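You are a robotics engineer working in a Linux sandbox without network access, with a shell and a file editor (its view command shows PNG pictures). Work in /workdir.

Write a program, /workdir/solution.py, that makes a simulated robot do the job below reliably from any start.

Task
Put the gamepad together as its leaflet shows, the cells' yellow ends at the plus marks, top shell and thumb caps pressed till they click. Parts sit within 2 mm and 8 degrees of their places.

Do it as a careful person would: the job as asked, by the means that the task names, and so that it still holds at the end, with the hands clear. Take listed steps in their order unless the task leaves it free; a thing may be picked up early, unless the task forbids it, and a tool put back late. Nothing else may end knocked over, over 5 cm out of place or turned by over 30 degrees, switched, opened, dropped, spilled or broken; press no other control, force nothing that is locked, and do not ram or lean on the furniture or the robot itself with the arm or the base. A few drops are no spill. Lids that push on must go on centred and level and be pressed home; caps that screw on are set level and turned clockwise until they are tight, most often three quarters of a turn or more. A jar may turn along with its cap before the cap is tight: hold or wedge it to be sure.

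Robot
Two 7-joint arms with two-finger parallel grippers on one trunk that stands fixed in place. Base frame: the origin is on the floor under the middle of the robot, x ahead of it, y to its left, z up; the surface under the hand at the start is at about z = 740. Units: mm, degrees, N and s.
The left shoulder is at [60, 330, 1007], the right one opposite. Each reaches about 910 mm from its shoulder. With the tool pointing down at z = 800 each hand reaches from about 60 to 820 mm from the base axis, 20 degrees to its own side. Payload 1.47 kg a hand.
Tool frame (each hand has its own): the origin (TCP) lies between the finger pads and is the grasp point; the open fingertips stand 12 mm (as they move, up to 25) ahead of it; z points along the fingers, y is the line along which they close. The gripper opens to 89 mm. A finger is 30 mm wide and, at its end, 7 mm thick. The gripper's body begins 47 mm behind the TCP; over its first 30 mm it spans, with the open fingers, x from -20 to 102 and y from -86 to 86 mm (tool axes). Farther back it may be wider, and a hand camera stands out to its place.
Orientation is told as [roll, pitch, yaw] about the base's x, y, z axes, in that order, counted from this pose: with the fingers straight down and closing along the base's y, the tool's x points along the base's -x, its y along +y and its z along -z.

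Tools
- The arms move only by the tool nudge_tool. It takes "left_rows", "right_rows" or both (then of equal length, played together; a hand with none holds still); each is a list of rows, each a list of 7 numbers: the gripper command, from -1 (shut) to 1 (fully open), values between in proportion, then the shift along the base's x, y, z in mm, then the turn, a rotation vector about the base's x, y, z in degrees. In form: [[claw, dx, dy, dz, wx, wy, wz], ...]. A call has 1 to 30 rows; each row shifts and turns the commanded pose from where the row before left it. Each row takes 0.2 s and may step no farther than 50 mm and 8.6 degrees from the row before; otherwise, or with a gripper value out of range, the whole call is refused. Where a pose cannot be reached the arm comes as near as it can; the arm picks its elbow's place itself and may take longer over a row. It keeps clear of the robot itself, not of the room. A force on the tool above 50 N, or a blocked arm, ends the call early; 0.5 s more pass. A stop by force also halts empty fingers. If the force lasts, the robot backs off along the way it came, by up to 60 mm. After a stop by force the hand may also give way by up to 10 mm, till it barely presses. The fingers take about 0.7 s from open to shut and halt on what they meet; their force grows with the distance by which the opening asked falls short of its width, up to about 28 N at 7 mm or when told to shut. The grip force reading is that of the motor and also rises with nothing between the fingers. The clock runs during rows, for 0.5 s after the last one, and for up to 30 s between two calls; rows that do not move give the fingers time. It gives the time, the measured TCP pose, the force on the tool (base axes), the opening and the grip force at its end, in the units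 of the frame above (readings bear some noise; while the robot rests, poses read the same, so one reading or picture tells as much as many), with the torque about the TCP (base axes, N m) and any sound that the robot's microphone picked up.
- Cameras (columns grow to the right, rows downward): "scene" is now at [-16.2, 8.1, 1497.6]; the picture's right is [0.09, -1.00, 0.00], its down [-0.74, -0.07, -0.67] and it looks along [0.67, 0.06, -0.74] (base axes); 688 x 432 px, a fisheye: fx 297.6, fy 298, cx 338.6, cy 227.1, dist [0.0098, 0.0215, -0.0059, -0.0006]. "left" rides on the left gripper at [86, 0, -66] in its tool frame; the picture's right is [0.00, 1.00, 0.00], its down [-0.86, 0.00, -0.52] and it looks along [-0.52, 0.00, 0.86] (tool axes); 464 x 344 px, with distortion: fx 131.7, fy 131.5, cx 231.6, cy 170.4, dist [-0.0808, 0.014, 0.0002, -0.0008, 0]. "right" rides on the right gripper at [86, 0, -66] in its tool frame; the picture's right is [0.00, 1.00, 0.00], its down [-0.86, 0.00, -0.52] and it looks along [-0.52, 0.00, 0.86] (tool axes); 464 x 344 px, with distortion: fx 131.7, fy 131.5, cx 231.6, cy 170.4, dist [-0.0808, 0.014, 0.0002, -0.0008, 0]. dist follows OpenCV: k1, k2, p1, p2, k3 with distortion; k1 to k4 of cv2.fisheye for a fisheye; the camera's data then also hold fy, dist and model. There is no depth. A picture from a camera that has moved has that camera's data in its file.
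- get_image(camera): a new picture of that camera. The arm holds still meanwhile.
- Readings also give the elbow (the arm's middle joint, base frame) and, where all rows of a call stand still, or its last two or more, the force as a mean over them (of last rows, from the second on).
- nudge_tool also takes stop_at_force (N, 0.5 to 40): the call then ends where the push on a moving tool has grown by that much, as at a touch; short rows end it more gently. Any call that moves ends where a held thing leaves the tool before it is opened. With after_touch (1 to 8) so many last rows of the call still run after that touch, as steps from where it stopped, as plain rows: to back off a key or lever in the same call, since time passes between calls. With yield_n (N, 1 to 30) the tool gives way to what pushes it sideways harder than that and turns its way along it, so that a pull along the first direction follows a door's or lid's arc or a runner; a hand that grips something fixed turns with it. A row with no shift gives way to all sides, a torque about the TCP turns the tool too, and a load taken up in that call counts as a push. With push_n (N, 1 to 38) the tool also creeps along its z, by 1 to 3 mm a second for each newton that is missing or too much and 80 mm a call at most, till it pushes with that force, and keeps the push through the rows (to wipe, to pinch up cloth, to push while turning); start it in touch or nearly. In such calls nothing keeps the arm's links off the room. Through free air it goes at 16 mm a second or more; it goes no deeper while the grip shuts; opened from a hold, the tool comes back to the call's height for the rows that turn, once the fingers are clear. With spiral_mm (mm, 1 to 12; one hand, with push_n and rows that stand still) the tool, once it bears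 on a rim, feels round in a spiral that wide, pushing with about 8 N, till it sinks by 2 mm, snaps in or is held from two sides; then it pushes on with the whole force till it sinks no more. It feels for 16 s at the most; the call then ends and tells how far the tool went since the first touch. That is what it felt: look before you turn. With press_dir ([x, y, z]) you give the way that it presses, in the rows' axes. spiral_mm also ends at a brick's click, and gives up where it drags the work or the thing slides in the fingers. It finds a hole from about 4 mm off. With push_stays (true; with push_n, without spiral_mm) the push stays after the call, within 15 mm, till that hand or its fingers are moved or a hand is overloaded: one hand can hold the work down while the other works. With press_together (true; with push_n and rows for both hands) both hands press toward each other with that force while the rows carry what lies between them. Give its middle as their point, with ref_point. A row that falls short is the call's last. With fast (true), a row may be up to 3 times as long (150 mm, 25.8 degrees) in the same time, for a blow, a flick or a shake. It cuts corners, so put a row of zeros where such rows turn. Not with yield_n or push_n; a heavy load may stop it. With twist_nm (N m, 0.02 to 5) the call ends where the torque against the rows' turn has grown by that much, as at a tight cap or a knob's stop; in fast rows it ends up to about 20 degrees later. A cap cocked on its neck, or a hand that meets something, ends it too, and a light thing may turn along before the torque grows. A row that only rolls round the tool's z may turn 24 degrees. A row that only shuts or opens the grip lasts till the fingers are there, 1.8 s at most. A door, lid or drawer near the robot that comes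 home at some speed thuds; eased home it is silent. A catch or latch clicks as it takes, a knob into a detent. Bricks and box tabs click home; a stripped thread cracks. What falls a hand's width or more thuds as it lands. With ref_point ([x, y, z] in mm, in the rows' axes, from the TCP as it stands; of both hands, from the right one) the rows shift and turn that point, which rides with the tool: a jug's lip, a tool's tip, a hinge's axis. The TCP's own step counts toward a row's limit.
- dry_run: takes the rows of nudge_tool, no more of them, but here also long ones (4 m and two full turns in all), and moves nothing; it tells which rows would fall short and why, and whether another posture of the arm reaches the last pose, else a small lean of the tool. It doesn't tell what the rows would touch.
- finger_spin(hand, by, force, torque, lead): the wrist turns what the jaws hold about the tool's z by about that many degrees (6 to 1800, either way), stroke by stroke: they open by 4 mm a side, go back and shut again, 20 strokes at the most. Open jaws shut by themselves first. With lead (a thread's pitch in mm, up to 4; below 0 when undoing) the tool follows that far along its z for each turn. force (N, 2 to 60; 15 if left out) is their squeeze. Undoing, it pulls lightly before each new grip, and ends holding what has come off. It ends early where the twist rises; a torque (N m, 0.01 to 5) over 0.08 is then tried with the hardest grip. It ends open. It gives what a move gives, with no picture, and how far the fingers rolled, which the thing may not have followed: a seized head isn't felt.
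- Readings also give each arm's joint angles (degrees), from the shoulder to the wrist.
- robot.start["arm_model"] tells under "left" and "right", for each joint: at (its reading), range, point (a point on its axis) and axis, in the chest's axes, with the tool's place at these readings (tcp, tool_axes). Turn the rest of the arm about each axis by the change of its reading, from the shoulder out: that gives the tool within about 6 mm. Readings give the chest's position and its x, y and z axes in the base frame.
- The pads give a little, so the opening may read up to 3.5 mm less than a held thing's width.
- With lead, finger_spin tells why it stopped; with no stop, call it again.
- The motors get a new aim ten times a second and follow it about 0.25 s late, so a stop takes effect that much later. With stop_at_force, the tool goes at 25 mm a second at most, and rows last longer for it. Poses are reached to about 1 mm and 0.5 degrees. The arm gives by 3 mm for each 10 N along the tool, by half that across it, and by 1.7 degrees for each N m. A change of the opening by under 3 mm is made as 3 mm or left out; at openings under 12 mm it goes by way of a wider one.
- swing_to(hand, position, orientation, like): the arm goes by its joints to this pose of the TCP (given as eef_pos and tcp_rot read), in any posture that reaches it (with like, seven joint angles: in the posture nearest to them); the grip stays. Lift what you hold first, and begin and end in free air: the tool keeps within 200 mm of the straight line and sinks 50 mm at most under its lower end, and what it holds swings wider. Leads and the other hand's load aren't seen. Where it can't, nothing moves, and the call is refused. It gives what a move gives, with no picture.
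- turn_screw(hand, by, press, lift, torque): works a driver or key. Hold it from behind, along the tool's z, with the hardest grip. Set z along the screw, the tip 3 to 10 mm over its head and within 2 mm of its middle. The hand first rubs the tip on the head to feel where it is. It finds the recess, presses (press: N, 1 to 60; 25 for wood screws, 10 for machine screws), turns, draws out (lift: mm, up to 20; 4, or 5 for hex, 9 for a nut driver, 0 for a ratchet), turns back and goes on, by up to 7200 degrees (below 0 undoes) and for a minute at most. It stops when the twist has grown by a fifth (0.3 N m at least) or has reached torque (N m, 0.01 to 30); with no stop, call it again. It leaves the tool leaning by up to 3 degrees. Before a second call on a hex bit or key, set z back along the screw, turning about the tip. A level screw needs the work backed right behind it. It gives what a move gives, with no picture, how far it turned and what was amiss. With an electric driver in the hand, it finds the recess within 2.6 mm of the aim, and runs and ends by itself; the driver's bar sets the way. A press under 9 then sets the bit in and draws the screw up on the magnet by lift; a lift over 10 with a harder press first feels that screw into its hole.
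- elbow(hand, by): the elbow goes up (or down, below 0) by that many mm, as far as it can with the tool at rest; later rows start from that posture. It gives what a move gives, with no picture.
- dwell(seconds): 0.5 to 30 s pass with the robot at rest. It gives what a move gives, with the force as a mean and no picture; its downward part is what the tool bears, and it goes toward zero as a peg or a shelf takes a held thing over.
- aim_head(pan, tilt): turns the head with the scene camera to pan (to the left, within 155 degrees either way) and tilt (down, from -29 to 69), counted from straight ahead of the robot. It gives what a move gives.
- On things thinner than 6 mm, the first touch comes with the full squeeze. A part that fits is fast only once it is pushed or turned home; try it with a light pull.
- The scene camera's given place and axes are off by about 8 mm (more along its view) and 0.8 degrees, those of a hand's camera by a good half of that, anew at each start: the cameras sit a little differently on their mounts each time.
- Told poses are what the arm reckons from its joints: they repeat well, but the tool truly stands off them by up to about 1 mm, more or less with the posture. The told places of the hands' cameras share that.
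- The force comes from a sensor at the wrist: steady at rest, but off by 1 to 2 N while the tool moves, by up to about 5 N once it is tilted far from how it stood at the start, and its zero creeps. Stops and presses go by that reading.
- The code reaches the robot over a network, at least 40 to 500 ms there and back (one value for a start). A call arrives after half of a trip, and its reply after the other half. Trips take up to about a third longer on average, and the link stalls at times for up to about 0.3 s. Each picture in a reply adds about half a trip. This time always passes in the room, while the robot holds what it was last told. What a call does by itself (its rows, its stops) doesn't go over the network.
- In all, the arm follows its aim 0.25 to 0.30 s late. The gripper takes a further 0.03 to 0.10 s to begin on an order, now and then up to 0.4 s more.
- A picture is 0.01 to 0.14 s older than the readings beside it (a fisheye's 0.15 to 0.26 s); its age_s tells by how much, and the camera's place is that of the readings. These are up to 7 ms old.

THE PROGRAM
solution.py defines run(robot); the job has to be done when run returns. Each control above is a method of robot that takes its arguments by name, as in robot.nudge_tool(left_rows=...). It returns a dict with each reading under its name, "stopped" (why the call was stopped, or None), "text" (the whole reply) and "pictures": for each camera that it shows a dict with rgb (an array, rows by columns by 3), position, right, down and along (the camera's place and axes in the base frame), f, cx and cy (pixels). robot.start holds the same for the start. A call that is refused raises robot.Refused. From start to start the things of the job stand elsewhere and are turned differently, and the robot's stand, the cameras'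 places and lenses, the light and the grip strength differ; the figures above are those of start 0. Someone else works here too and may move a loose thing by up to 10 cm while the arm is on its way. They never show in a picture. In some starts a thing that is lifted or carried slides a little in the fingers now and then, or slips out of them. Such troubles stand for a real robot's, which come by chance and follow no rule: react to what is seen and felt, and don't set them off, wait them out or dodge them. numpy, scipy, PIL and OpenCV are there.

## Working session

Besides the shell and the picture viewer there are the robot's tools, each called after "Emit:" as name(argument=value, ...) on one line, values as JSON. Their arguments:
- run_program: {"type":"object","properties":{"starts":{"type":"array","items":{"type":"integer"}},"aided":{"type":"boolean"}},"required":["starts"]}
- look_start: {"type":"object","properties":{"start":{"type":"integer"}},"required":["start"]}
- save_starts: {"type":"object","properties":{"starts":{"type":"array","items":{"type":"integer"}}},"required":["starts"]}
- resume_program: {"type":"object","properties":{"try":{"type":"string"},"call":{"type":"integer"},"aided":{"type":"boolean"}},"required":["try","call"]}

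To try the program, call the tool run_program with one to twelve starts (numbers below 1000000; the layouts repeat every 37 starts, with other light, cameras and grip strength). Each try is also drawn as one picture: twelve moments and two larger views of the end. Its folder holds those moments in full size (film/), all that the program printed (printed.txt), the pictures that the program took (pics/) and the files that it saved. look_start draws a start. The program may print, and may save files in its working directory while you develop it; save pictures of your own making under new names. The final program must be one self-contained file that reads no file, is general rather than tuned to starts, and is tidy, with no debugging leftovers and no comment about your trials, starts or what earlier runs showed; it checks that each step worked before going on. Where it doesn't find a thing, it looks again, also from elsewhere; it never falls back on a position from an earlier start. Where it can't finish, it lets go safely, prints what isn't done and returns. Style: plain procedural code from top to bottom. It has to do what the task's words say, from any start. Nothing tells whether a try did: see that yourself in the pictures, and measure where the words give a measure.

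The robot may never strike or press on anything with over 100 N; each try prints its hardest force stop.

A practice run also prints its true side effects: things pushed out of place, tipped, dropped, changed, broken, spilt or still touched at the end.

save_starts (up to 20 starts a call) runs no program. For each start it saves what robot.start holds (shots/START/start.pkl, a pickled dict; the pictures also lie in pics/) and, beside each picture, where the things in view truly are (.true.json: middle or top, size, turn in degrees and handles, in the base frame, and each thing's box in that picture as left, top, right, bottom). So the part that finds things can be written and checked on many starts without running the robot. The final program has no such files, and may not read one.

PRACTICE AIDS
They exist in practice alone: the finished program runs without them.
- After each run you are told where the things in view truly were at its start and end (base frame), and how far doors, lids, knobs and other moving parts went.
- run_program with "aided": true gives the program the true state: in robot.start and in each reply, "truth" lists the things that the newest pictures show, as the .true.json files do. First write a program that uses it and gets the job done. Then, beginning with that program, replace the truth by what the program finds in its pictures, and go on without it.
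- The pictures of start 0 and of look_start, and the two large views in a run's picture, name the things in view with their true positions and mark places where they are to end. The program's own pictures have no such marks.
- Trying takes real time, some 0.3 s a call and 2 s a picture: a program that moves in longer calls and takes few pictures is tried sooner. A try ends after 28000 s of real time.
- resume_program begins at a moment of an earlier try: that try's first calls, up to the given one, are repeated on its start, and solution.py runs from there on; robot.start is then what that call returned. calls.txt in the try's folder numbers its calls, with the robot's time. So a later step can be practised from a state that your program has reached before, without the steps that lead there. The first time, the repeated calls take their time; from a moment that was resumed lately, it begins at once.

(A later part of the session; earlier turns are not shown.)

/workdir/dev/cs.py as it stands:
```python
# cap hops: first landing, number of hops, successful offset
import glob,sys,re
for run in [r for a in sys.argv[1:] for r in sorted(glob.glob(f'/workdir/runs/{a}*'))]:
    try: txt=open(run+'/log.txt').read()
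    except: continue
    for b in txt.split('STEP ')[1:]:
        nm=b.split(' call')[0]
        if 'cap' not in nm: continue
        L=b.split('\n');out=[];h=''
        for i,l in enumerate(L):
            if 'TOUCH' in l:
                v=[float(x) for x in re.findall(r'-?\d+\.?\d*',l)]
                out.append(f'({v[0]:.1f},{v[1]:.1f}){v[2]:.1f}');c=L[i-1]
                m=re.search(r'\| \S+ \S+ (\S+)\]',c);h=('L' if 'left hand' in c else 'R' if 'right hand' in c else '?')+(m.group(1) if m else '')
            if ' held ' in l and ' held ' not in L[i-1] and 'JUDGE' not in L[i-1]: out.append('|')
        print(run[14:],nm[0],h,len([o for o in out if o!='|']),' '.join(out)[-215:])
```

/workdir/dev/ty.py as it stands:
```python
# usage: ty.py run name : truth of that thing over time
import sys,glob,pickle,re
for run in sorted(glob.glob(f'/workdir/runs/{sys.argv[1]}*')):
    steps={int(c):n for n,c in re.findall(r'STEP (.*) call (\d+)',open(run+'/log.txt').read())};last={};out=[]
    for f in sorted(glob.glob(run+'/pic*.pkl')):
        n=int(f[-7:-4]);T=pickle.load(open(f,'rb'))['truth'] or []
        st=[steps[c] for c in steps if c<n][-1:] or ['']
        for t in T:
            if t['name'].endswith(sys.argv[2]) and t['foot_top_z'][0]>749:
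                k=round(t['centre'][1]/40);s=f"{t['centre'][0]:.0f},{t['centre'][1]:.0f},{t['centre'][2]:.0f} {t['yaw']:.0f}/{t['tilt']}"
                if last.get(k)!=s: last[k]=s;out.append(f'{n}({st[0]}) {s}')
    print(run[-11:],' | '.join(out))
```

Emit:
run_program(starts=[34,35,36,37,38,39,40,44,47], aided=true)

```text
start 34: the program ran to its end; ended at 713 s after 362 calls; force stops 0; side effects: none; picture: runs/036_start34/film.png
truly, at the start (base frame, mm): rumble motor middle [647.0, 302.0, 754.0], turned -83.0 degrees; battery cell middle [582.0, 268.0, 749.0], turned -83.0 degrees; rumble motor middle [653.0, 250.0, 754.0], turned -83.0 degrees; battery cell middle [543.0, 264.0, 749.0], turned -83.0 degrees; speaker middle [616.0, 272.0, 749.0], turned -83.0 degrees; gamepad board middle [749.0, 187.0, 755.0], turned -99.0 degrees; plug-in stick module middle [660.0, -91.0, 756.0], turned -94.0 degrees; plug-in stick module middle [657.0, -145.0, 756.0], turned -94.0 degrees; direction pad middle [539.0, -82.0, 754.0], turned -94.0 degrees; button pad middle [535.0, -136.0, 755.0], turned -94.0 degrees; menu key strip middle [597.0, -113.0, 754.0], turned -94.0 degrees; top shell middle [740.0, 37.0, 751.0], turned 171.0 degrees; green plug middle [541.0, -225.0, 746.0], turned -180.0 degrees; yellow plug middle [584.0, -225.0, 746.0], turned -180.0 degrees; red plug middle [627.0, -225.0, 746.0], turned -180.0 degrees; keys tray middle [631.0, -116.0, 744.0], turned -94.0 degrees
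truly, at the end (base frame, mm): gamepad board middle [597.0, 80.0, 766.0], turned -90.0 degrees; plug-in stick module middle [586.0, 62.0, 776.0], turned -90.0 degrees; plug-in stick module middle [586.0, 100.0, 776.0], turned -90.0 degrees; direction pad middle [605.0, 129.0, 775.0], turned 0.0 degrees; button pad middle [605.0, 31.0, 775.0], turned -90.0 degrees; menu key strip middle [613.0, 80.0, 774.0], turned -90.0 degrees; top shell middle [581.0, 80.0, 771.0], turned -90.0 degrees; red thumb cap middle [586.0, 63.0, 788.0], turned -94.0 degrees; green plug middle [541.0, -225.0, 746.0], turned -180.0 degrees; inner parts tray middle [594.0, 270.0, 744.0], turned -83.0 degrees; yellow plug middle [584.0, -225.0, 746.0], turned -180.0 degrees; red plug middle [627.0, -225.0, 746.0], turned -180.0 degrees; blue plug middle [670.0, -225.0, 746.0], turned -180.0 degrees; lower shell middle [581.0, 80.0, 758.0], turned -90.0 degrees; keys tray middle [631.0, -116.0, 744.0], turned -94.0 degrees; stick jig middle [788.0, -332.0, 785.0], turned -90.0 degrees
The gamepad is together.

start 35: the program ran to its end; ended at 658 s after 370 calls; force stops 0; side effects: none; picture: runs/036_start35/film.png
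truly, at the start (base frame, mm): rumble motor middle [640.0, 136.0, 754.0], turned -106.0 degrees; battery cell middle [567.0, 129.0, 749.0], turned -106.0 degrees; rumble motor middle [626.0, 85.0, 754.0], turned -106.0 degrees; battery cell middle [529.0, 140.0, 749.0], turned -106.0 degrees; speaker middle [600.0, 120.0, 749.0], turned -106.0 degrees; gamepad board middle [745.0, 130.0, 755.0], turned -111.0 degrees; plug-in stick module middle [657.0, -223.0, 756.0], turned -91.0 degrees; plug-in stick module middle [655.0, -277.0, 756.0], turned -91.0 degrees; direction pad middle [535.0, -220.0, 754.0], turned -91.0 degrees; button pad middle [533.0, -274.0, 755.0], turned -91.0 degrees; menu key strip middle [594.0, -248.0, 754.0], turned -91.0 degrees; top shell middle [716.0, -66.0, 751.0], turned -99.0 degrees; red thumb cap middle [721.0, -226.0, 751.0], turned -91.0 degrees; red thumb cap middle [719.0, -278.0, 751.0], turned -91.0 degrees; green plug middle [541.0, -375.0, 746.0], turned -180.0 degrees; yellow plug middle [584.0, -375.0, 746.0], turned -180.0 degrees
truly, at the end (base frame, mm): rumble motor middle [555.0, -127.0, 761.0], turned -89.0 degrees; rumble motor middle [554.0, -12.0, 761.0], turned -91.0 degrees; gamepad board middle [597.0, -70.0, 766.0], turned -90.0 degrees; top shell middle [581.0, -70.0, 771.0], turned -90.0 degrees; green plug middle [541.0, -375.0, 746.0], turned -180.0 degrees; yellow plug middle [584.0, -375.0, 746.0], turned -180.0 degrees; red plug middle [627.0, -375.0, 746.0], turned -180.0 degrees; keys tray middle [628.0, -249.0, 744.0], turned -91.0 degrees; blue plug middle [670.0, -375.0, 746.0], turned -180.0 degrees; inner parts tray middle [579.0, 126.0, 744.0], turned -106.0 degrees; lower shell middle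 [581.0, -70.0, 758.0], turned -90.0 degrees; stick jig middle [788.0, -482.0, 785.0], turned -90.0 degrees; board rest middle [744.0, 130.0, 746.0], turned -112.0 degrees
The gamepad is together.

start 36: the program ran to its end; ended at 878 s after 399 calls; force stops 0; side effects: none; picture: runs/036_start36/film.png
truly, at the start (base frame, mm): rumble motor middle [637.0, 226.0, 754.0], turned -111.0 degrees; battery cell middle [564.0, 226.0, 749.0], turned -111.0 degrees; rumble motor middle [619.0, 177.0, 754.0], turned -111.0 degrees; battery cell middle [527.0, 240.0, 749.0], turned -111.0 degrees; gamepad board middle [727.0, 244.0, 755.0], turned -83.0 degrees; plug-in stick module middle [683.0, -141.0, 756.0], turned -94.0 degrees; plug-in stick module middle [680.0, -194.0, 756.0], turned -94.0 degrees; direction pad middle [561.0, -132.0, 754.0], turned -94.0 degrees; button pad middle [558.0, -186.0, 755.0], turned -94.0 degrees; menu key strip middle [619.0, -163.0, 754.0], turned -94.0 degrees; top shell middle [721.0, 13.0, 751.0], turned -61.0 degrees; red thumb cap middle [747.0, -146.0, 751.0], turned -94.0 degrees; red thumb cap middle [743.0, -198.0, 751.0], turned -94.0 degrees; lock ring middle [592.0, -821.0, 773.0], turned -90.0 degrees; handheld middle [580.0, -905.0, 760.0], turned -90.0 degrees; green tray middle [707.0, -820.0, 746.0], turned -90.0 degrees
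truly, at the end (base frame, mm): gamepad board middle [597.0, 30.0, 766.0], turned -90.0 degrees; plug-in stick module middle [586.0, 50.0, 776.0], turned -90.0 degrees; plug-in stick module middle [586.0, 12.0, 776.0], turned -90.0 degrees; direction pad middle [605.0, 80.0, 775.0], turned 0.0 degrees; button pad middle [605.0, -18.0, 775.0], turned -90.0 degrees; menu key strip middle [613.0, 31.0, 774.0], turned -90.0 degrees; top shell middle [581.0, 30.0, 771.0], turned -90.0 degrees; green plug middle [541.0, -275.0, 746.0], turned -180.0 degrees; yellow plug middle [584.0, -275.0, 746.0], turned -180.0 degrees; inner parts tray middle [576.0, 222.0, 744.0], turned -111.0 degrees; red plug middle [627.0, -275.0, 746.0], turned -180.0 degrees; blue plug middle [670.0, -275.0, 746.0], turned -180.0 degrees; keys tray middle [653.0, -166.0, 744.0], turned -94.0 degrees; board rest middle [727.0, 244.0, 746.0], turned -83.0 degrees; lower shell middle [581.0, 30.0, 758.0], turned -90.0 degrees; stick jig middle [788.0, -382.0, 785.0], turned -90.0 degrees
The gamepad is together.

start 37: the program ran to its end; ended at 725 s after 368 calls; force stops 0; side effects: none; picture: runs/036_start37/film.png
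truly, at the start (base frame, mm): rumble motor middle [622.0, 146.0, 754.0], turned -88.0 degrees; battery cell middle [555.0, 117.0, 749.0], turned -88.0 degrees; rumble motor middle [624.0, 94.0, 754.0], turned -88.0 degrees; battery cell middle [515.0, 115.0, 749.0], turned -88.0 degrees; speaker middle [589.0, 118.0, 749.0], turned -88.0 degrees; gamepad board middle [720.0, 118.0, 755.0], turned -95.0 degrees; plug-in stick module middle [627.0, -235.0, 756.0], turned -93.0 degrees; plug-in stick module middle [625.0, -289.0, 756.0], turned -93.0 degrees; direction pad middle [506.0, -229.0, 754.0], turned -93.0 degrees; button pad middle [503.0, -283.0, 755.0], turned -93.0 degrees; menu key strip middle [564.0, -259.0, 754.0], turned -93.0 degrees; top shell middle [689.0, -76.0, 751.0], turned -110.0 degrees; red thumb cap middle [691.0, -240.0, 751.0], turned -93.0 degrees; red thumb cap middle [689.0, -291.0, 751.0], turned -93.0 degrees; green plug middle [491.0, -375.0, 746.0], turned -180.0 degrees; yellow plug middle [534.0, -375.0, 746.0], turned -180.0 degrees
truly, at the end (base frame, mm): rumble motor middle [504.0, -12.0, 761.0], turned -92.0 degrees; rumble motor middle [504.0, -127.0, 761.0], turned -92.0 degrees; gamepad board middle [547.0, -69.0, 766.0], turned -90.0 degrees; top shell middle [531.0, -69.0, 771.0], turned -90.0 degrees; green plug middle [491.0, -375.0, 746.0], turned -180.0 degrees; yellow plug middle [534.0, -375.0, 746.0], turned -180.0 degrees; red plug middle [577.0, -375.0, 746.0], turned -180.0 degrees; keys tray middle [598.0, -261.0, 744.0], turned -93.0 degrees; blue plug middle [620.0, -375.0, 746.0], turned -180.0 degrees; inner parts tray middle [567.0, 118.0, 744.0], turned -88.0 degrees; lower shell middle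 [531.0, -69.0, 758.0], turned -90.0 degrees; stick jig middle [738.0, -482.0, 785.0], turned -90.0 degrees; board rest middle [719.0, 118.0, 746.0], turned -95.0 degrees
The gamepad is together.

start 38: the program ran to its end; ended at 731 s after 378 calls; force stops 0; side effects: none; picture: runs/036_start38/film.png
truly, at the start (base frame, mm): rumble motor middle [642.0, 125.0, 754.0], turned -89.0 degrees; battery cell middle [574.0, 97.0, 749.0], turned -89.0 degrees; rumble motor middle [643.0, 73.0, 754.0], turned -89.0 degrees; battery cell middle [534.0, 96.0, 749.0], turned -89.0 degrees; speaker middle [608.0, 98.0, 749.0], turned -89.0 degrees; gamepad board middle [755.0, 121.0, 755.0], turned -78.0 degrees; plug-in stick module middle [699.0, -221.0, 756.0], turned -89.0 degrees; plug-in stick module middle [700.0, -275.0, 756.0], turned -89.0 degrees; direction pad middle [577.0, -224.0, 754.0], turned -89.0 degrees; button pad middle [578.0, -278.0, 755.0], turned -89.0 degrees; menu key strip middle [637.0, -249.0, 754.0], turned -89.0 degrees; top shell middle [735.0, -66.0, 751.0], turned -109.0 degrees; red thumb cap middle [763.0, -220.0, 751.0], turned -89.0 degrees; red thumb cap middle [764.0, -272.0, 751.0], turned -89.0 degrees; inner parts tray middle [586.0, 97.0, 744.0], turned -89.0 degrees; lower shell middle [580.0, -70.0, 758.0], turned -90.0 degrees
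truly, at the end (base frame, mm): rumble motor middle [555.0, -11.0, 761.0], turned -91.0 degrees; rumble motor middle [555.0, -126.0, 761.0], turned -89.0 degrees; gamepad board middle [597.0, -69.0, 766.0], turned -90.0 degrees; top shell middle [581.0, -69.0, 771.0], turned -90.0 degrees; green plug middle [541.0, -375.0, 746.0], turned -180.0 degrees; yellow plug middle [584.0, -375.0, 746.0], turned -180.0 degrees; red plug middle [627.0, -375.0, 746.0], turned -180.0 degrees; blue plug middle [670.0, -375.0, 746.0], turned -180.0 degrees; keys tray middle [672.0, -249.0, 744.0], turned -89.0 degrees; inner parts tray middle [586.0, 97.0, 744.0], turned -89.0 degrees; lower shell middle [581.0, -69.0, 758.0], turned -90.0 degrees; stick jig middle [788.0, -482.0, 785.0], turned -90.0 degrees; board rest middle [754.0, 121.0, 746.0], turned -78.0 degrees
The gamepad is together.

start 39: the program ran to its end; ended at 776 s after 358 calls; force stops 0; side effects: none; picture: runs/036_start39/film.png
truly, at the start (base frame, mm): rumble motor middle [618.0, 226.0, 754.0], turned -78.0 degrees; battery cell middle [556.0, 187.0, 749.0], turned -78.0 degrees; rumble motor middle [628.0, 176.0, 754.0], turned -78.0 degrees; battery cell middle [517.0, 178.0, 749.0], turned -78.0 degrees; speaker middle [590.0, 194.0, 749.0], turned -78.0 degrees; gamepad board middle [712.0, 176.0, 755.0], turned -90.0 degrees; plug-in stick module middle [645.0, -174.0, 756.0], turned -85.0 degrees; plug-in stick module middle [649.0, -228.0, 756.0], turned -85.0 degrees; direction pad middle [523.0, -184.0, 754.0], turned -85.0 degrees; button pad middle [527.0, -238.0, 755.0], turned -85.0 degrees; menu key strip middle [585.0, -206.0, 754.0], turned -85.0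 degrees; top shell middle [673.0, -9.0, 751.0], turned -102.0 degrees; red thumb cap middle [709.0, -170.0, 751.0], turned -85.0 degrees; red thumb cap middle [713.0, -222.0, 751.0], turned -85.0 degrees; inner parts tray middle [568.0, 189.0, 744.0], turned -78.0 degrees; lower shell middle [530.0, -20.0, 758.0], turned -90.0 degrees
truly, at the end (base frame, mm): rumble motor middle [504.0, 39.0, 761.0], turned -94.0 degrees; battery cell middle [555.0, 8.0, 756.0], turned -90.0 degrees; battery cell middle [555.0, -46.0, 756.0], turned -90.0 degrees; gamepad board middle [547.0, -19.0, 766.0], turned -90.0 degrees; plug-in stick module middle [536.0, 1.0, 776.0], turned -90.0 degrees; top shell middle [531.0, -19.0, 771.0], turned -90.0 degrees; green plug middle [491.0, -325.0, 746.0], turned -180.0 degrees; yellow plug middle [534.0, -325.0, 746.0], turned -180.0 degrees; red plug middle [577.0, -325.0, 746.0], turned -180.0 degrees; blue plug middle [620.0, -325.0, 746.0], turned -180.0 degrees; inner parts tray middle [568.0, 189.0, 744.0], turned -78.0 degrees; keys tray middle [619.0, -203.0, 744.0], turned -85.0 degrees; stick jig middle [738.0, -432.0, 785.0], turned -90.0 degrees; board rest middle [711.0, 177.0, 746.0], turned -90.0 degrees; lower shell middle [531.0, -19.0, 758.0], turned -90.0 degrees; drift logger middle [738.0, -598.0, 773.0], turned -90.0 degrees
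The gamepad is together.

start 40: the program ran to its end; ended at 742 s after 370 calls; force stops 0; side effects: none; picture: runs/036_start40/film.png
truly, at the start (base frame, mm): rumble motor middle [663.0, 197.0, 754.0], turned -81.0 degrees; battery cell middle [600.0, 162.0, 749.0], turned -81.0 degrees; rumble motor middle [671.0, 146.0, 754.0], turned -81.0 degrees; battery cell middle [560.0, 156.0, 749.0], turned -81.0 degrees; speaker middle [634.0, 167.0, 749.0], turned -81.0 degrees; gamepad board middle [779.0, 187.0, 755.0], turned -98.0 degrees; plug-in stick module middle [667.0, -179.0, 756.0], turned -98.0 degrees; plug-in stick module middle [660.0, -233.0, 756.0], turned -98.0 degrees; direction pad middle [546.0, -163.0, 754.0], turned -98.0 degrees; button pad middle [539.0, -216.0, 755.0], turned -98.0 degrees; menu key strip middle [602.0, -198.0, 754.0], turned -98.0 degrees; top shell middle [709.0, -21.0, 751.0], turned -86.0 degrees; red thumb cap middle [730.0, -189.0, 751.0], turned -98.0 degrees; red thumb cap middle [723.0, -241.0, 751.0], turned -98.0 degrees; green plug middle [541.0, -325.0, 746.0], turned -180.0 degrees; yellow plug middle [584.0, -325.0, 746.0], turned -180.0 degrees
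truly, at the end (base frame, mm): rumble motor middle [555.0, -77.0, 761.0], turned -88.0 degrees; rumble motor middle [554.0, 38.0, 761.0], turned -88.0 degrees; gamepad board middle [596.0, -20.0, 766.0], turned -90.0 degrees; top shell middle [581.0, -19.0, 771.0], turned -90.0 degrees; green plug middle [541.0, -325.0, 746.0], turned -180.0 degrees; yellow plug middle [584.0, -325.0, 746.0], turned -180.0 degrees; red plug middle [627.0, -325.0, 746.0], turned -180.0 degrees; blue plug middle [670.0, -325.0, 746.0], turned -180.0 degrees; keys tray middle [636.0, -203.0, 744.0], turned -98.0 degrees; inner parts tray middle [612.0, 163.0, 744.0], turned -81.0 degrees; lower shell middle [581.0, -19.0, 758.0], turned -90.0 degrees; stick jig middle [788.0, -432.0, 785.0], turned -90.0 degrees; board rest middle [778.0, 188.0, 746.0], turned -98.0 degrees
The gamepad is together.

start 44: the program ran to its end; ended at 923 s after 430 calls; force stops 0; side effects: none; picture: runs/036_start44/film.png
truly, at the start (base frame, mm): rumble motor middle [720.0, 169.0, 754.0], turned -92.0 degrees; battery cell middle [651.0, 145.0, 749.0], turned -92.0 degrees; rumble motor middle [719.0, 117.0, 754.0], turned -92.0 degrees; battery cell middle [611.0, 146.0, 749.0], turned -92.0 degrees; speaker middle [685.0, 144.0, 749.0], turned -92.0 degrees; gamepad board middle [811.0, 105.0, 755.0], turned -81.0 degrees; plug-in stick module middle [710.0, -241.0, 756.0], turned -95.0 degrees; plug-in stick module middle [705.0, -294.0, 756.0], turned -95.0 degrees; direction pad middle [588.0, -229.0, 754.0], turned -95.0 degrees; button pad middle [583.0, -283.0, 755.0], turned -95.0 degrees; menu key strip middle [645.0, -262.0, 754.0], turned -95.0 degrees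; top shell middle [787.0, -66.0, 751.0], turned -100.0 degrees; red thumb cap middle [773.0, -247.0, 751.0], turned -95.0 degrees; green plug middle [591.0, -375.0, 746.0], turned -180.0 degrees; lower shell middle [630.0, -70.0, 758.0], turned -90.0 degrees; keys tray middle [679.0, -265.0, 744.0], turned -95.0 degrees
truly, at the end (base frame, mm): rumble motor middle [605.0, -12.0, 761.0], turned -93.0 degrees; rumble motor middle [604.0, -127.0, 761.0], turned -90.0 degrees; gamepad board middle [647.0, -70.0, 766.0], turned -90.0 degrees; top shell middle [631.0, -70.0, 771.0], turned -90.0 degrees; green plug middle [591.0, -375.0, 746.0], turned -180.0 degrees; yellow plug middle [634.0, -375.0, 746.0], turned -180.0 degrees; red plug middle [677.0, -375.0, 746.0], turned -180.0 degrees; keys tray middle [679.0, -265.0, 744.0], turned -95.0 degrees; blue plug middle [720.0, -375.0, 746.0], turned -180.0 degrees; inner parts tray middle [663.0, 145.0, 744.0], turned -92.0 degrees; lower shell middle [631.0, -70.0, 758.0], turned -90.0 degrees
The gamepad is together.

start 47: the program ran to its end; ended at 702 s after 390 calls; force stops 0; side effects: none; picture: runs/036_start47/film.png
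truly, at the start (base frame, mm): rumble motor middle [617.0, 225.0, 754.0], turned -104.0 degrees; battery cell middle [545.0, 216.0, 749.0], turned -104.0 degrees; rumble motor middle [605.0, 174.0, 754.0], turned -104.0 degrees; battery cell middle [506.0, 226.0, 749.0], turned -104.0 degrees; speaker middle [578.0, 208.0, 749.0], turned -104.0 degrees; gamepad board middle [712.0, 260.0, 755.0], turned -101.0 degrees; plug-in stick module middle [650.0, -131.0, 756.0], turned -92.0 degrees; plug-in stick module middle [648.0, -185.0, 756.0], turned -92.0 degrees; direction pad middle [528.0, -126.0, 754.0], turned -92.0 degrees; button pad middle [526.0, -180.0, 755.0], turned -92.0 degrees; menu key strip middle [587.0, -155.0, 754.0], turned -92.0 degrees; top shell middle [673.0, 12.0, 751.0], turned 102.0 degrees; red thumb cap middle [714.0, -134.0, 751.0], turned -92.0 degrees; red thumb cap middle [712.0, -186.0, 751.0], turned -92.0 degrees; inner parts tray middle [557.0, 213.0, 744.0], turned -104.0 degrees; green plug middle [491.0, -275.0, 746.0], turned -180.0 degrees
truly, at the end (base frame, mm): gamepad board middle [547.0, 30.0, 766.0], turned -90.0 degrees; plug-in stick module middle [536.0, 50.0, 776.0], turned -90.0 degrees; plug-in stick module middle [536.0, 12.0, 776.0], turned -90.0 degrees; direction pad middle [555.0, 79.0, 775.0], turned 1.0 degrees; button pad middle [555.0, -19.0, 775.0], turned -90.0 degrees; menu key strip middle [563.0, 30.0, 774.0], turned -89.0 degrees; top shell middle [531.0, 30.0, 771.0], turned -90.0 degrees; red thumb cap middle [536.0, 51.0, 788.0], turned -93.0 degrees; red thumb cap middle [536.0, 13.0, 788.0], turned -92.0 degrees; green plug middle [491.0, -275.0, 746.0], turned -180.0 degrees; yellow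 plug middle [534.0, -275.0, 746.0], turned -180.0 degrees; red plug middle [577.0, -275.0, 746.0], turned -180.0 degrees; inner parts tray middle [557.0, 213.0, 744.0], turned -104.0 degrees; blue plug middle [620.0, -275.0, 746.0], turned -180.0 degrees; keys tray middle [621.0, -156.0, 744.0], turned -92.0 degrees; board rest middle [712.0, 260.0, 746.0], turned -101.0 degrees
The gamepad is together.
```

```bash
cd /workdir; cp -r src /tmp/src_036; python3 dev/sm.py 036 | cut -c1-330; cd dev; python3 ts.py 036 | cut -c1-150; cd ..; python3 dev/cs.py 036 | cut -c1-140
```

```text
== 036_start34 The gamepad is together. [('660.2', '943')]
 left motor c70: t1.9 NOTE yaw 0.5 p-1.0
 right motor c89: s1.62 t3.2 NOTE yaw 1.8 p-1.0
 right cell c129: s1.77 t-0.6 p-0.7
 left stick c169: NOLIFT s1.9 s1.93 t-0.6 p-0.4
 right stick c197: s1.94 t-0.7 p-0.3
 top shell c275: t4.7 t1.1 p1.4 SNAP p0.1
 left cap c302: t5.7 t0.1 p0.9 SNAP p-0.5
 right cap c331: s1.98 t6.2 t0.7 p0.6 SNAP p-0.5
 plain 7.2/-0.2 -0.5/-0.7 2.6/0.2 -0.3/-0.1 -1.0/0.6 -0.3/-0.6
== 036_start35 The gamepad is together. [('602.7', '853')]
 left motor c70: s1.48 t3.5 NOTE yaw -1.4 p-0.5
 right motor c91: t3.6 NOTE yaw 1.7 p-0.6
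 right cell c129: s1.72 s1.75 t-0.3 p-0.1
 right stick c191: s0.82 s0.81 s1.75 NOLIFT s2.03 s1.87 t-0.6 p0.2
 top shell c283: t1.1 p2.1 SNAP p0.7
 left cap c307: t0.5 p1.0 SNAP p-0.0
 right cap c333: s2.05 t6.8 t6.8 t6.7 t6.5 t1.3 p1.1 SNAP p-0.0
 plain 6.7/0.4 -0.0/-0.1 3.3/0.8 -0.1/-0.1 -0.2/0.2 -1.2/0.9 -0.6/-0.1
== 036_start36 The gamepad is together. [('823.5', '1170')]
 left motor c70: t2.6 NOTE yaw 1.1 p-1.0
 right motor c89: s1.91 t3.0 NOTE yaw 0.3 p-0.8
 right cell c129: s1.71 s1.6 t-0.2 p-0.6
 right stick c191: s1.79 t-0.1 p-0.5
 top shell c269: t2.3 p2.3 p2.0 p1.9 p1.8 p2.1 NOTE fetch [597.4 30.2 781.8 | 0.0 0.0 -89.1] 59 59 NOTE rejected s1.83 s1.83 t1.2 p1.6 SNAP p0.6
 left cap c341: t6.0 t0.4 p0.3 SNAP p-0.5
 right cap c370: s1.97 t1.0 p0.4 SNAP p-0.9
 plain 6.2/-0.1 -0.1/-0.5 3.1/0.4 -0.8/-0.6 0.0/-0.2 -1.3/0.3 -0.2/-0.6
== 036_start37 The gamepad is together. [('673.0', '965')]
 left motor c70: t2.6 NOTE yaw -2.3 p-0.9
 right motor c89: snone s1.95 t2.8 NOTE yaw -1.8 p-0.8
 right cell c131: s1.81 t0.7 p-0.5
 left stick c171: s0.82 s1.9 t-0.5 p-0.1
 right stick c195: s0.8 s2.17 s1.94 t-0.2 p-0.3
 top shell c277: s2.06 s2.06 t1.0 p2.1 SNAP p0.6
 left cap c305: t6.2 t6.2 t6.3 t0.5 p0.9 SNAP p-0.1
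 right cap c337: s2.06 t6.5 t1.0 p1.0 SNAP p-0.1
 plain 7.0/0.1 -0.1/-0.3 3.0/0.5 -0.5/0.2 -0.9/0.6 1.5/-0.4
== 036_start38 The gamepad is together. [('682.1', '935')]
 left motor c70: t3.5 NOTE yaw -7.6 NOTE yaw 0.2 p-0.5
 right motor c97: s1.99 t3.8 NOTE yaw 1.1 p-0.3
 right cell c137: s1.8 t-0.5 p0.0
 right stick c197: s1.63 t-0.7 p-0.5
 top shell c275: t3.1 p1.5 SNAP p0.1
 left cap c299: t5.9 t5.8 t5.8 t5.8 t5.7 t5.9 t5.6 t5.7 t5.9 t5.4 t5.7 t5.7 t0.3 p0.5 SNAP p-1.2
 right cap c349: s2.05 t0.6 p0.6 SNAP p-0.6
 plain 7.3/0.4 -0.4/0.1 2.2/0.7 -0.6/-0.6 -0.9/-0.3 -0.8/0.3 0.1/-0.7
== 036_start39 The gamepad is together. [('714.1', '930')]
 left motor c70: t1.8 NOTE yaw -2.5 p-0.8
 right motor c89: s1.75 t3.1 NOTE yaw 0.9 p-0.9
 right cell c129: s1.82 t-0.2 p-0.5
 right stick c189: s0.81 s1.91 t0.1 p0.0
 top shell c271: t0.9 p2.1 SNAP p0.9
 left cap c295: t5.7 t5.6 t0.2 p1.2 SNAP p-0.2
 right cap c325: s2.08 t6.9 t6.8 t1.2 p1.2 SNAP p-0.1
 plain 8.4/-0.0 -0.4/-0.6 2.7/0.2 -0.4/0.1 -0.0/0.4 -0.7/0.9 -0.4/-0.2
== 036_start40 The gamepad is together. [('666.1', '930')]
 left motor c70: t2.5 NOTE yaw 0.7 p-0.8
 right motor c93: s1.96 t3.0 NOTE yaw 2.8 p-0.8
 right cell c137: s1.75 t-0.7 p-0.3
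 right stick c197: s1.71 t-0.6 p-0.4
 top shell c275: t1.2 p1.6 SNAP p0.5
 left cap c299: t6.3 t0.5 p0.7 SNAP p-0.3
 right cap c327: s2.14 t6.9 t6.9 t6.8 t6.9 t6.9 t6.9 t6.9 t1.5 p0.5 SNAP p-1.1
 plain 6.7/0.1 1.4/-0.5 0.9/0.4 -0.1/-0.7 -0.7/-0.2 -0.9/0.4 -0.9/-0.3
== 036_start44 The gamepad is together. [('832.1', '1212')]
 left motor c70: t3.2 NOTE yaw -1.0 p-0.7
 right motor c89: s0.7 s2.03 s1.94 s1.96 t2.7 NOTE yaw 0.9 p-0.8
 right cell c135: s1.77 t-0.4 p-0.4
 right stick c197: s2.0 t-0.2 p0.1
 top shell c275: t8.0 t7.2 t7.6 t6.8 t8.9 t8.3 t7.0 t7.5 t9.2 t7.2 t7.0 t7.3 t6.8 t9.4 t7.6 t7.2 t7.1 t9.3 NOSEAT s1.53 s1.53 t0.8 p2.1 SNAP p0.8
 left cap c355: t0.4 p1.1 SNAP p0.0
 right cap c381: s2.08 t6.3 t6.2 t6.2 t6.5 t6.4 t6.4 t6.3 t6.4 t6.4 t6.4 t0.7 p0.9 SNAP p-0.2
 plain 7.4/0.1 -0.5/-0.5 4.9/0.5 -0.7/-0.1 -0.6/0.1 -0.4/0.8 -0.5/-0.2
== 036_start47 The gamepad is together. [('620.0', '894')]
 speaker c51: t9.7 t9.5 t9.7 t6.9 p0.5
 left motor c76: t2.8 NOTE yaw -2.3 p-0.4
 right motor c95: s1.41 t3.6 NOTE yaw -1.2 p-0.5
 right cell c135: s1.72 t0.2 p-0.1
 right stick c195: s1.57 t-0.4 p-0.3
 top shell c273: t1.2 p2.1 SNAP p0.6
 left cap c298: t6.0 t5.9 t6.1 t6.1 t6.0 t6.1 t0.6 p0.6 SNAP p-0.4
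 right cap c337: s2.07 t6.3 t6.3 t6.2 t6.2 t6.2 t6.2 t6.2 t6.1 t6.2 t6.4 t6.2 t6.4 t0.5 p0.6 SNAP p-0.2
 plain -0.2/-0.1 3.3/0.8 -0.4/-0.5 -0.3/-0.5 -1.2/0.5 -0.5/-0.5
036_start34 SNAP1 1.4 [ 0.  0. 14.] yaw 0.0 tilt 0 z [761.0, 784.0] | -0.3, 0.5, -0.0, 0.0, 0.0, 0.4]  [-0.6  0.7] 1.1 -1.5
036_start35 SNAP1 2.1 [ 0. -1. 14.] yaw 0.0 tilt 0 z [761.0, 784.0] | 0.4, 1.5, 0.0, 0.0, 0.0, 0.7]  [ 0.2 -0.2] 1.1 -1.5
036_start36 no    2.3 [ 0.  0. 15.] yaw 1.0 tilt 1 z [761.0, 785.0] | -0.2, 1.1, -0.0, 0.0, 0.0, 0.8]  [0.2 0.3] 2.3 -1.5
036_start36 SNAP1 1.6 [ 0.  0. 14.] yaw 0.0 tilt 0 z [761.0, 784.0] | -0.1, 0.5, -0.0, 0.0, 0.0, -0.4]  [-0.1  0.2] 1.2 -1.5
036_start37 SNAP1 2.1 [ 1. -1. 14.] yaw 0.0 tilt 0 z [761.0, 784.0] | 0.1, 1.1, -0.0, 0.0, 0.0, 0.6]  [0.2 0.4] 1.0 -1.5
036_start38 SNAP1 1.5 [ 0.  0. 14.] yaw 0.0 tilt 0 z [761.0, 784.0] | -0.0, -0.2, 0.0, 0.0, 0.0, -0.2]  [0.5 0.2] 3.1 -1.5
036_start39 SNAP1 2.1 [ 0.  0. 14.] yaw 0.0 tilt 0 z [761.0, 784.0] | -0.0, 1.5, -0.0, 0.0, 0.0, -0.1]  [0.3 0.3] 0.9 -1.5
036_start40 SNAP1 1.6 [ 0.  0. 14.] yaw 0.0 tilt 0 z [761.0, 784.0] | 0.3, 1.1, 0.0, 0.0, 0.0, -0.4]  [-0.4 -0. ] 1.2 -1.5
036_start44 SNAP1 2.1 [ 0. -1. 14.] yaw 0.0 tilt 0 z [761.0, 784.0] | 0.1, 1.2, -0.0, 0.0, 0.0, 0.4]  [-0.2  0.1] 0.8 -1.5
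036_start47 SNAP1 2.1 [ 0.  0. 14.] yaw 0.0 tilt 0 z [761.0, 784.0] | -0.5, 0.9, 0.0, 0.0, 0.0, 0.1]  [0.2 1.1] 1.2 -1.5
036_start34 l R-90.4 2 | (0.6,-0.0)5.7 (-0.2,-0.0)0.1
036_start34 r R-90.4 2 | (0.3,-0.2)6.2 (-0.1,0.2)0.7
036_start35 l R-89.4 1 | (0.6,0.2)0.5
036_start35 r R-89.6 5 | (0.2,0.7)6.8 (-0.2,-0.1)6.8 (0.9,-0.4)6.7 (0.6,0.1)6.5 (-0.5,0.4)1.3
036_start36 l ?-90.0 2 | (0.8,0.5)6.0 (-0.4,0.0)0.4
036_start36 r R-90.3 1 | (0.6,0.2)1.0
036_start37 l R-89.3 4 | (1.1,0.5)6.2 (0.0,-0.6)6.2 (-0.3,1.0)6.3 (0.0,-0.1)0.5
036_start37 r R-89.4 2 | (0.3,0.2)6.5 (-0.4,-0.7)1.0
036_start38 l R-89.9 13 | (0.6,0.3)5.9 (0.0,0.7)5.8 (0.0,-0.2)5.8 (-1.2,0.1)5.8 (-0.8,0.0)5.7 (0.3,-1.0)5.9 (-0.4,-0.7)5.6 (0.1,0.4)5.7 (1.2
036_start38 r R-90.1 1 | (0.4,0.5)0.6
036_start39 l R-89.4 3 | (-0.3,0.5)5.7 (0.2,-0.3)5.6 (0.3,-0.1)0.2
036_start39 r R-89.4 3 | (0.4,0.5)6.9 (0.3,-0.4)6.8 (-0.4,-0.2)1.2
036_start40 l R-89.4 2 | (0.4,0.2)6.3 (-0.2,-0.2)0.5
036_start40 r R-90.1 8 | (0.8,0.2)6.9 (-0.1,0.2)6.9 (-0.0,-1.3)6.8 (-0.2,0.1)6.9 (1.1,-0.3)6.9 (0.4,-0.5)6.9 (-0.5,-0.7)6.9 (-0.1,1.0)1.5
036_start44 l R-90.4 1 | (0.6,-0.3)0.4
036_start44 r R-90.5 11 | (0.5,0.1)6.3 (-0.2,0.2)6.2 (0.0,-0.4)6.2 (-0.7,-0.3)6.5 (-0.5,1.2)6.4 (1.0,0.2)6.4 (0.0,0.6)6.3 (-0.8,0.4)6.4 (-0.
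036_start47 l R-89.8 7 | (-0.5,0.9)6.0 (-0.0,-0.3)5.9 (0.3,0.5)6.1 (-0.5,0.4)6.1 (0.9,-0.3)6.0 (-0.6,-0.2)6.1 (0.1,-0.0)0.6
036_start47 r R-89.6 13 | (0.6,-0.2)6.3 (0.0,-0.2)6.3 (-0.5,1.0)6.2 (0.0,0.1)6.2 (-0.6,0.1)6.2 (0.4,0.7)6.2 (-0.5,-0.7)6.2 (0.1,-1.0)6.1 (1.
```

```bash
cd /workdir; awk '/^STEP top shell/{f=1} /^STEP left cap/{f=0} f' runs/036_start44/log.txt | grep -v "SEARCH\|RIVALS\|TRUE" | cut -c1-190 | head -24;  awk '/^STEP top shell/{f=1} /^STEP left cap/{f=0} f' runs/036_start44/log.txt | grep "fit" | tail -12 | cut -c1-150; cd dev; python3 ty.py 036_start44 "top shell" | cut -c1-900;python3 ty.py 036_start44 "lower shell" | cut -c1-1200
```

```text
STEP top shell call 275 t 609.2 real 803
   fit060 [0.81] lower shell [630.0 -69.6 748.4 | 0.0 0.1 -90.3] d[0.1, 0.1, 0.3, -0.1, 0.0, -0.1]
   fit061 [0.91 0.82] top shell [787.0 -65.5 740.0 | 0.0 0.0 -100.0] d[-0.1, 0.1, -0.0, 0.0, 0.0, 0.1]
      JUDGE 1.49
  c282 [797.8 -76.1 794.1 | 22.7 -9.2 80.0] F[-0.3, -0.4, 0.8] w74.1 {'stop_at_force': 5} 
  c283 [797.4 -75.6 774.6 | 22.7 -9.1 80.1] F[0.1, 0.0, 0.7] w74.1 {'stop_at_force': 5} 
  c284 [798.1 -75.7 775.6 | 22.7 -9.0 80.0] F[-0.3, 0.3, 3.2] w57.4  
   fit062 [0.52] lower shell [630.0 -69.9 748.0 | 0.0 0.0 -90.3] d[0.2, -0.0, 0.0, 0.0, 0.0, 0.0]
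   fit063 [0.44] top shell held [-6.7 15.7 -37.7 | 1.7 24.0 179.6] d[0.1, 0.4, -2.1, -3.3, 0.1, 0.2]
      JUDGE 0.48
   fit064 [0.39] top shell held [-7.4 17.5 -34.7 | 5.1 23.9 179.6] d[-0.8, 1.2, -0.0, -0.0, 0.0, -0.5]
  c289 [644.3 -76.6 803.9 | 24.2 -4.7 90.3] F[0.1, -0.1, 0.1] w59.2 {'stop_at_force': 3} stopped in row 14 (right hand): touch
   TOUCH [-0.   0.4] 8.0 -1.5
  c291 [644.0 -77.9 803.1 | 24.0 -5.1 90.4] F[0.1, 0.0, 1.0] w59.2 {'stop_at_force': 3} stopped in row 7 (right hand): touch
   TOUCH [-0.3 -0.9] 7.2 -1.5
  c293 [645.2 -77.2 803.5 | 23.9 -5.3 89.9] F[0.2, 0.0, 1.7] w59.2 {'stop_at_force': 3} stopped in row 6 (right hand): touch
   TOUCH [ 0.9 -0.2] 7.6 -1.5
  c295 [643.0 -76.4 802.7 | 23.5 -4.8 90.3] F[0.1, -0.1, 1.2] w59.2 {'stop_at_force': 3} stopped in row 6 (right hand): touch
   TOUCH [-1.3  0.6] 6.8 -1.5
  c297 [645.5 -76.6 804.8 | 24.2 -5.2 89.9] F[-0.1, -0.3, 1.5] w59.2 {'stop_at_force': 3} stopped in row 4 (right hand): touch
   TOUCH [1.2 0.4] 8.9 -1.5
  c299 [644.0 -75.5 804.2 | 23.6 -4.8 90.4] F[-0.1, -0.1, 1.5] w59.2 {'stop_at_force': 3} stopped in row 6 (right hand): touch
   TOUCH [-0.3  1.5] 8.3 -1.5
  c301 [643.1 -77.6 802.9 | 24.0 -4.9 90.5] F[0.1, -0.4, 1.6] w59.2 {'stop_at_force': 3} stopped in row 7 (right hand): touch
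   fit064 [0.39] top shell held [-7.4 17.5 -34.7 | 5.1 23.9 179.6] d[-0.8, 1.2, -0.0, -0.0, 0.0, -0.5]
   fit065 [0.53] lower shell [630.0 -69.9 748.0 | 0.0 0.0 -90.3] d[0.1, 0.0, 0.0, 0.0, 0.0, 0.0]
   fit066 [0.46] top shell held [-6.8 15.1 -37.1 | 1.7 24.2 179.3] d[0.9, -1.4, -1.5, -3.4, 0.2, 0.5]
   fit067 [0.44] top shell held [-7.0 16.5 -34.7 | 4.9 23.9 -179.9] d[0.6, -0.9, -0.0, -0.0, 0.0, 0.5]
   fit068 [0.88 0.89] top shell [481.7 -68.4 740.5 | 0.2 -0.7 -91.7] d[0.1, 0.1, 0.5, 0.7, 0.2, 0.1]
   fit069 [0.88 0.89] top shell [481.8 -68.4 740.5 | 0.2 -0.8 -91.7] d[0.1, 0.1, -19.3, 0.8, 0.2, 0.0]
   fit070 [0.79] lower shell [630.3 -69.7 748.1 | -0.0 0.0 -90.2] d[-0.3, 0.3, 0.0, -0.0, -0.0, 0.0]
   fit071 [0.88 0.83] top shell [481.6 -68.3 740.0 | 0.0 0.0 -91.8] d[-0.1, -0.1, -0.0, 0.0, 0.0, -0.1]
   fit072 [0.8] lower shell [630.3 -70.0 748.0 | 0.0 0.0 -90.2] d[0.4, 0.0, 0.0, 0.0, 0.0, -0.0]
   fit073 [0.76] top shell held [0.6 -15.2 -29.7 | 1.2 -0.6 -0.4] d[0.5, -0.4, -0.9, 1.4, -0.5, -0.4]
   fit074 [0.74] top shell held [-0.0 -16.0 -28.4 | -0.2 -0.1 -0.6] d[0.0, -1.0, 0.0, 0.0, 0.0, -0.6]
   fit075 [0.75] top shell [631.5 -70.1 759.8 | 0.0 0.0 -89.8] d[0.1, 1.2, -0.0, 0.0, 0.0, 0.4]
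036_start44 287(top shell) 630,-68,801 -92/3 | 307(top shell) 631,-68,802 -91/4 | 343(top shell) 631,-70,805 -91/0 | 349(top shell) 631,-71,772 -90/0 | 357(left cap) 631,-70,771 -90/0
036_start44 
```

```bash
cd /workdir; cat build.py; cat src/20_models.py
```

```text
import sys,glob,re
parts=[f for f in sorted(glob.glob('/workdir/src/*.py'))]+['/workdir/dev/'+a+'.py' for a in sys.argv[1:]]
text='\n\n\n'.join(open(f).read().strip('\n') for f in parts)+'\n'
text=re.sub(r'\n{4,}','\n\n\n',text)
if not sys.argv[1:]: text=re.sub(r'\n +note\(.*','',text)
open('/workdir/solution.py','w').write(text)
import py_compile;py_compile.compile('/workdir/solution.py',doraise=True)


# ---------------------------------------------------------------- what the things look like
# Each thing's frame lies in its underside: x to the player's right, y away from the player.

PALE, WHITE, STEEL, GOLD = (0.98, 0.97, 0.94), (1.1, 1.1, 1.1), (1.0, 1.0, 1.0), (0.85, 0.62, 0.2)
SLATE, COAL, GREEN = (0.42, 0.44, 0.5), (0.22, 0.22, 0.24), (0.25, 0.5, 0.32)
TEAL, YELLOW, BLUE = (0.2, 0.62, 0.56), (1.0, 0.8, 0.22), (0.25, 0.42, 0.68)
ORANGE, RED, PURPLE = (0.85, 0.44, 0.22), (0.85, 0.27, 0.23), (0.47, 0.32, 0.68)
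SHADE = (0.15, 0.2, 0.15)
POLISHED = CHROME, CHROME_SIDE, BRASS, BRASS_SIDE = (
    (1.25, 1.25, 1.3), (1.25, 1.22, 1.13), (1.2, 0.9, 0.25), (1.2, 0.85, 0.2))
CROSS = ((1, 0), (0, 1), (-1, 0), (0, -1))
FLOOR, RIM, POSTS, BOARD_TOP = 3.0, 11.8, 14.3, 2.2


def shell_outline():
    half = np.vstack([circle(32.6, -20, 5.6, 90, 17), circle(58.07, -26.34, 18.42, 191, 366),
                      [(70.3, 12.3)], circle(61.07, 35.88, 8.55, 0, 90)])
    return np.vstack([half, half[::-1] * (-1, 1)])


def fixture_faces():
    faces = block(oblong(0, 1, 87.25, 56.6), -8, 0.3, PALE)
    for side in (-1, 1):
        for x, y in ((76.4, 22.4), (39.9, 50.75), (20.05, -20.85)):
            faces += solid(circle(side * x, y, 5.8), [(0, 0), (0, 7.2), (-0.8, 8.2)], COAL)
    return faces


def lower_shell_faces():
    def ring(x, y, radius, top):
        return swept(circle(x, y, radius), [(1.9, FLOOR), (1.9, top), (0.3, top), (0, top - 1), (0, FLOOR)], SLATE)

    outline = shell_outline()
    faces = (swept(outline, [(0, 0), (0, RIM), (-2.3, RIM)], SLATE) + flat(grown(outline, -2.3), FLOOR, SLATE)
             + swept(outline, [(-2.3, RIM), (-2.3, FLOOR)], COAL) + ring(0, 1.7, 9.7, 7.1))
    for side in (-1, 1):
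        faces += ring(side * 57.5, -26.45, 10.6, 8.9) + block(circle(side * 56.9, 35.6, 2.55), FLOOR, POSTS, SLATE)
        faces += block(circle(side * 52, 0.6, 4), FLOOR, POSTS, SLATE)
        faces += solid(circle(side * 52, 0.6, 1.63), [(0, POSTS), (0, 17.8), (-0.8, 20.3)], SLATE)
        slot = side * 27
        for end in (-1, 1):
            faces += block(oblong(slot + end * 23.5, 24.6, 0.66, 4.9), FLOOR, 10.7, SLATE, STEEL)
            for y in (17.7, 31.5):
                faces += block(oblong(slot + end * 15, y, 1.8, 1), FLOOR, 8.65, COAL, SLATE)
        for mark in ((slot + 18.9, 37, 2.2, 0.4), (slot + 18.9, 37, 0.4, 2.2), (slot + 21.7, 24.6, 1.2, 4.5)):
            faces += flat(oblong(*mark), FLOOR + 0.2, GOLD)
    return faces


def board_faces():
    def walls(outline):
        return swept(outline, [(1.55, BOARD_TOP), (1.55, 6.05), (0.4, 6.05), (0, 5.9), (0, BOARD_TOP)], WHITE)

    face = BOARD_TOP + 0.3
    faces = block(oblong(0, 0, 64.7, 24.9), 0, BOARD_TOP, GREEN) + walls(oblong(0, 15.9, 16.45, 5.05))
    faces += walls(oblong(-49, 8, 13.55, 13.55)) + walls(oblong(49, 8, 14, 14, 4.8))
    for x in (-10, 0, 10):
        faces += flat(circle(x, 15.9, 3), face, GOLD)
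    for side in (-1, 1):
        faces += walls(oblong(side * 19, -11.3, 12.6, 11.25, 6.4))
        faces += flat(circle(side * 52, -15, 2.15), face, (0.1, 0.15, 0.1))
        for x, y in CROSS:
            faces += flat(circle(side * 49 + 8 * x, 8 + 8 * y, 3), face, GOLD)
        for strip in range(-2, 3):
            faces += flat(oblong(side * 19.85 + 2.5 * strip, -11.15, 0.7, 6), face, GOLD)
        for x, y in ((26, 13.85), (41, -17)):
            faces += block(oblong(side * x, y, 3.45, 3.45), BOARD_TOP, 3.5, COAL)
    return faces


def speaker_faces():
    return (solid(circle(0, 0, 8.95), [(0, 0), (0, 8.65), (-0.7, 9.35)], ORANGE)
            + flat(circle(0, 0, 6.6), 9.45, (0.26, 0.26, 0.28)))


def motor_faces():
    return (block(circle(0, 0, 9.8), 0, 12.9, CHROME_SIDE, CHROME) + block(circle(0, 0, 0.7), 12.9, 20.2, WHITE)
            + block(circle(0, 0.1, 8.1, -10, 190), 14.3, 19.9, BRASS_SIDE, BRASS))


def cell_faces():
    faces = (block(circle(0, 0, 5.15), -21.5, 9.2, BLUE) + block(circle(0, 0, 5.15), 9.2, 21.2, YELLOW)
             + block(circle(0, 0, 1.8), 21.2, 22.2, STEEL))
    return moved(faces, frame((0, 0, 5.15), turn=(0, 90, 0)))


def stick_faces():
    gimbal, dark_teal = np.vstack([circle(-0.9, -0.15, 5.2, -90, 90), [(-6.1, 4.2), (-6.1, -5)]]), (0.16, 0.5, 0.48)
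    return (block(oblong(0, 0, 12, 10.45, 5.5), 0, 2.9, (0.25, 0.33, 0.55), (0.14, 0.21, 0.41))
            + block(oblong(-0.9, 0.25, 6.4, 6.3), 2.9, 14.5, CHROME_SIDE, CHROME)
            + flat(gimbal, 15.4, (0.21, 0.13, 0.14))
            + block(oblong(-9, 0.05, 1.3, 4.65), 2.9, 13.75, dark_teal)
            + block(oblong(-1.4, 8.4, 4.6, 1.45), 2.9, 14.2, dark_teal)
            + block(oblong(-10, 0.25, 0.4, 1.8), 7.85, 11.4, STEEL)
            + block(oblong(7.65, 0.25, 1.65, 4.15), 2.9, 7, (0.25, 0.39, 0.4))
            + block(oblong(-1.2, 0, 1.8, 1.6), 14.5, 22.7, (0.2, 0.17, 0.18)))


def direction_pad_faces():
    return (block(oblong(0, 0, 12.85, 12.85), 0, 1.8, (0.27, 0.27, 0.28))
            + block(circle(0, 0, 11.2), 1.8, 17.4, (0.3, 0.3, 0.31))
            + block(oblong(0, 0, 10.85, 3.5), 17.4, 20.15, (0.47, 0.48, 0.53))
            + block(oblong(0, 0, 3.5, 10.85), 17.4, 20.15, (0.47, 0.48, 0.53)))


def button_pad_faces():
    faces = block(oblong(0, 0, 13.45, 13.45, 3.9), 0, 2.05, (0.75, 0.75, 0.76))
    for (x, y), colour in zip(CROSS, ((1.0, 0.5, 0.2), TEAL, YELLOW, (0.3, 0.48, 0.8))):
        faces += solid(circle(8.45 * x, 8.45 * y, 4.05), [(0, 2.05), (0, 18.55), (-0.8, 20.45)], colour,
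                       tuple(0.85 * value + 0.2 for value in colour))
    return faces


def menu_strip_faces():
    faces = block(oblong(0, 0, 15.85, 4.35), 0, 1.7, PURPLE) + block(oblong(0, 0, 12.5, 3), 1.7, 16.25, PURPLE)
    for x in (-10, 0, 10):
        faces += block(circle(x, 0, 2.7), 16.25, 18.6, PURPLE)
    return faces


def top_shell_faces():
    holes = [circle(-19, 4.5, 9.6), circle(19, 4.5, 9.6), circle(-48.95, 23.45, 12.65),
             np.vstack([circle(11.2, 31.4, 3.9, -90, 90), circle(-11.2, 31.4, 3.9, 90, 270)])]
    holes += [circle(48.95 + 8.55 * x, 23.45 + 8.55 * y, 4.9) for x, y in CROSS]
    faces = swept(shell_outline(), [(0.15, 0), (0.15, 20.9), (-0.25, 21.9)], WHITE)
    faces += flat(grown(shell_outline(), -0.25), 21.9, WHITE, holes)
    for number, hole in enumerate(holes):
        faces += swept(hole, [(0, 21.9), (0, 19.9)], (0.9, 0.9, 0.9))
        faces += flat(grown(hole, 9), 12, SHADE) if number < 2 else flat(hole, 19.9, SHADE)
    return faces


def thumb_cap_faces():
    profile = [(-0.7, 0), (-0.7, 1.2), (-2, 3), (-4.5, 4.5), (-4.5, 9.5), (0, 10.6), (0, 13.5), (-1.15, 14.6)]
    socket = flat(circle(0, 0, 2.1)[::-1], -0.05, (0.35, 0.1, 0.08))
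    return solid(circle(0, 0, 8.95), profile, RED) + socket


def finger_faces():
    """One finger, with its tip at z = 0 and its pad in the plane y = 0."""
    return block(oblong(0, 3.3, 14.5, 3.3), 0.8, 42, COAL) + block(oblong(0, 10, 9, 3.4), 10, 42, COAL)
```

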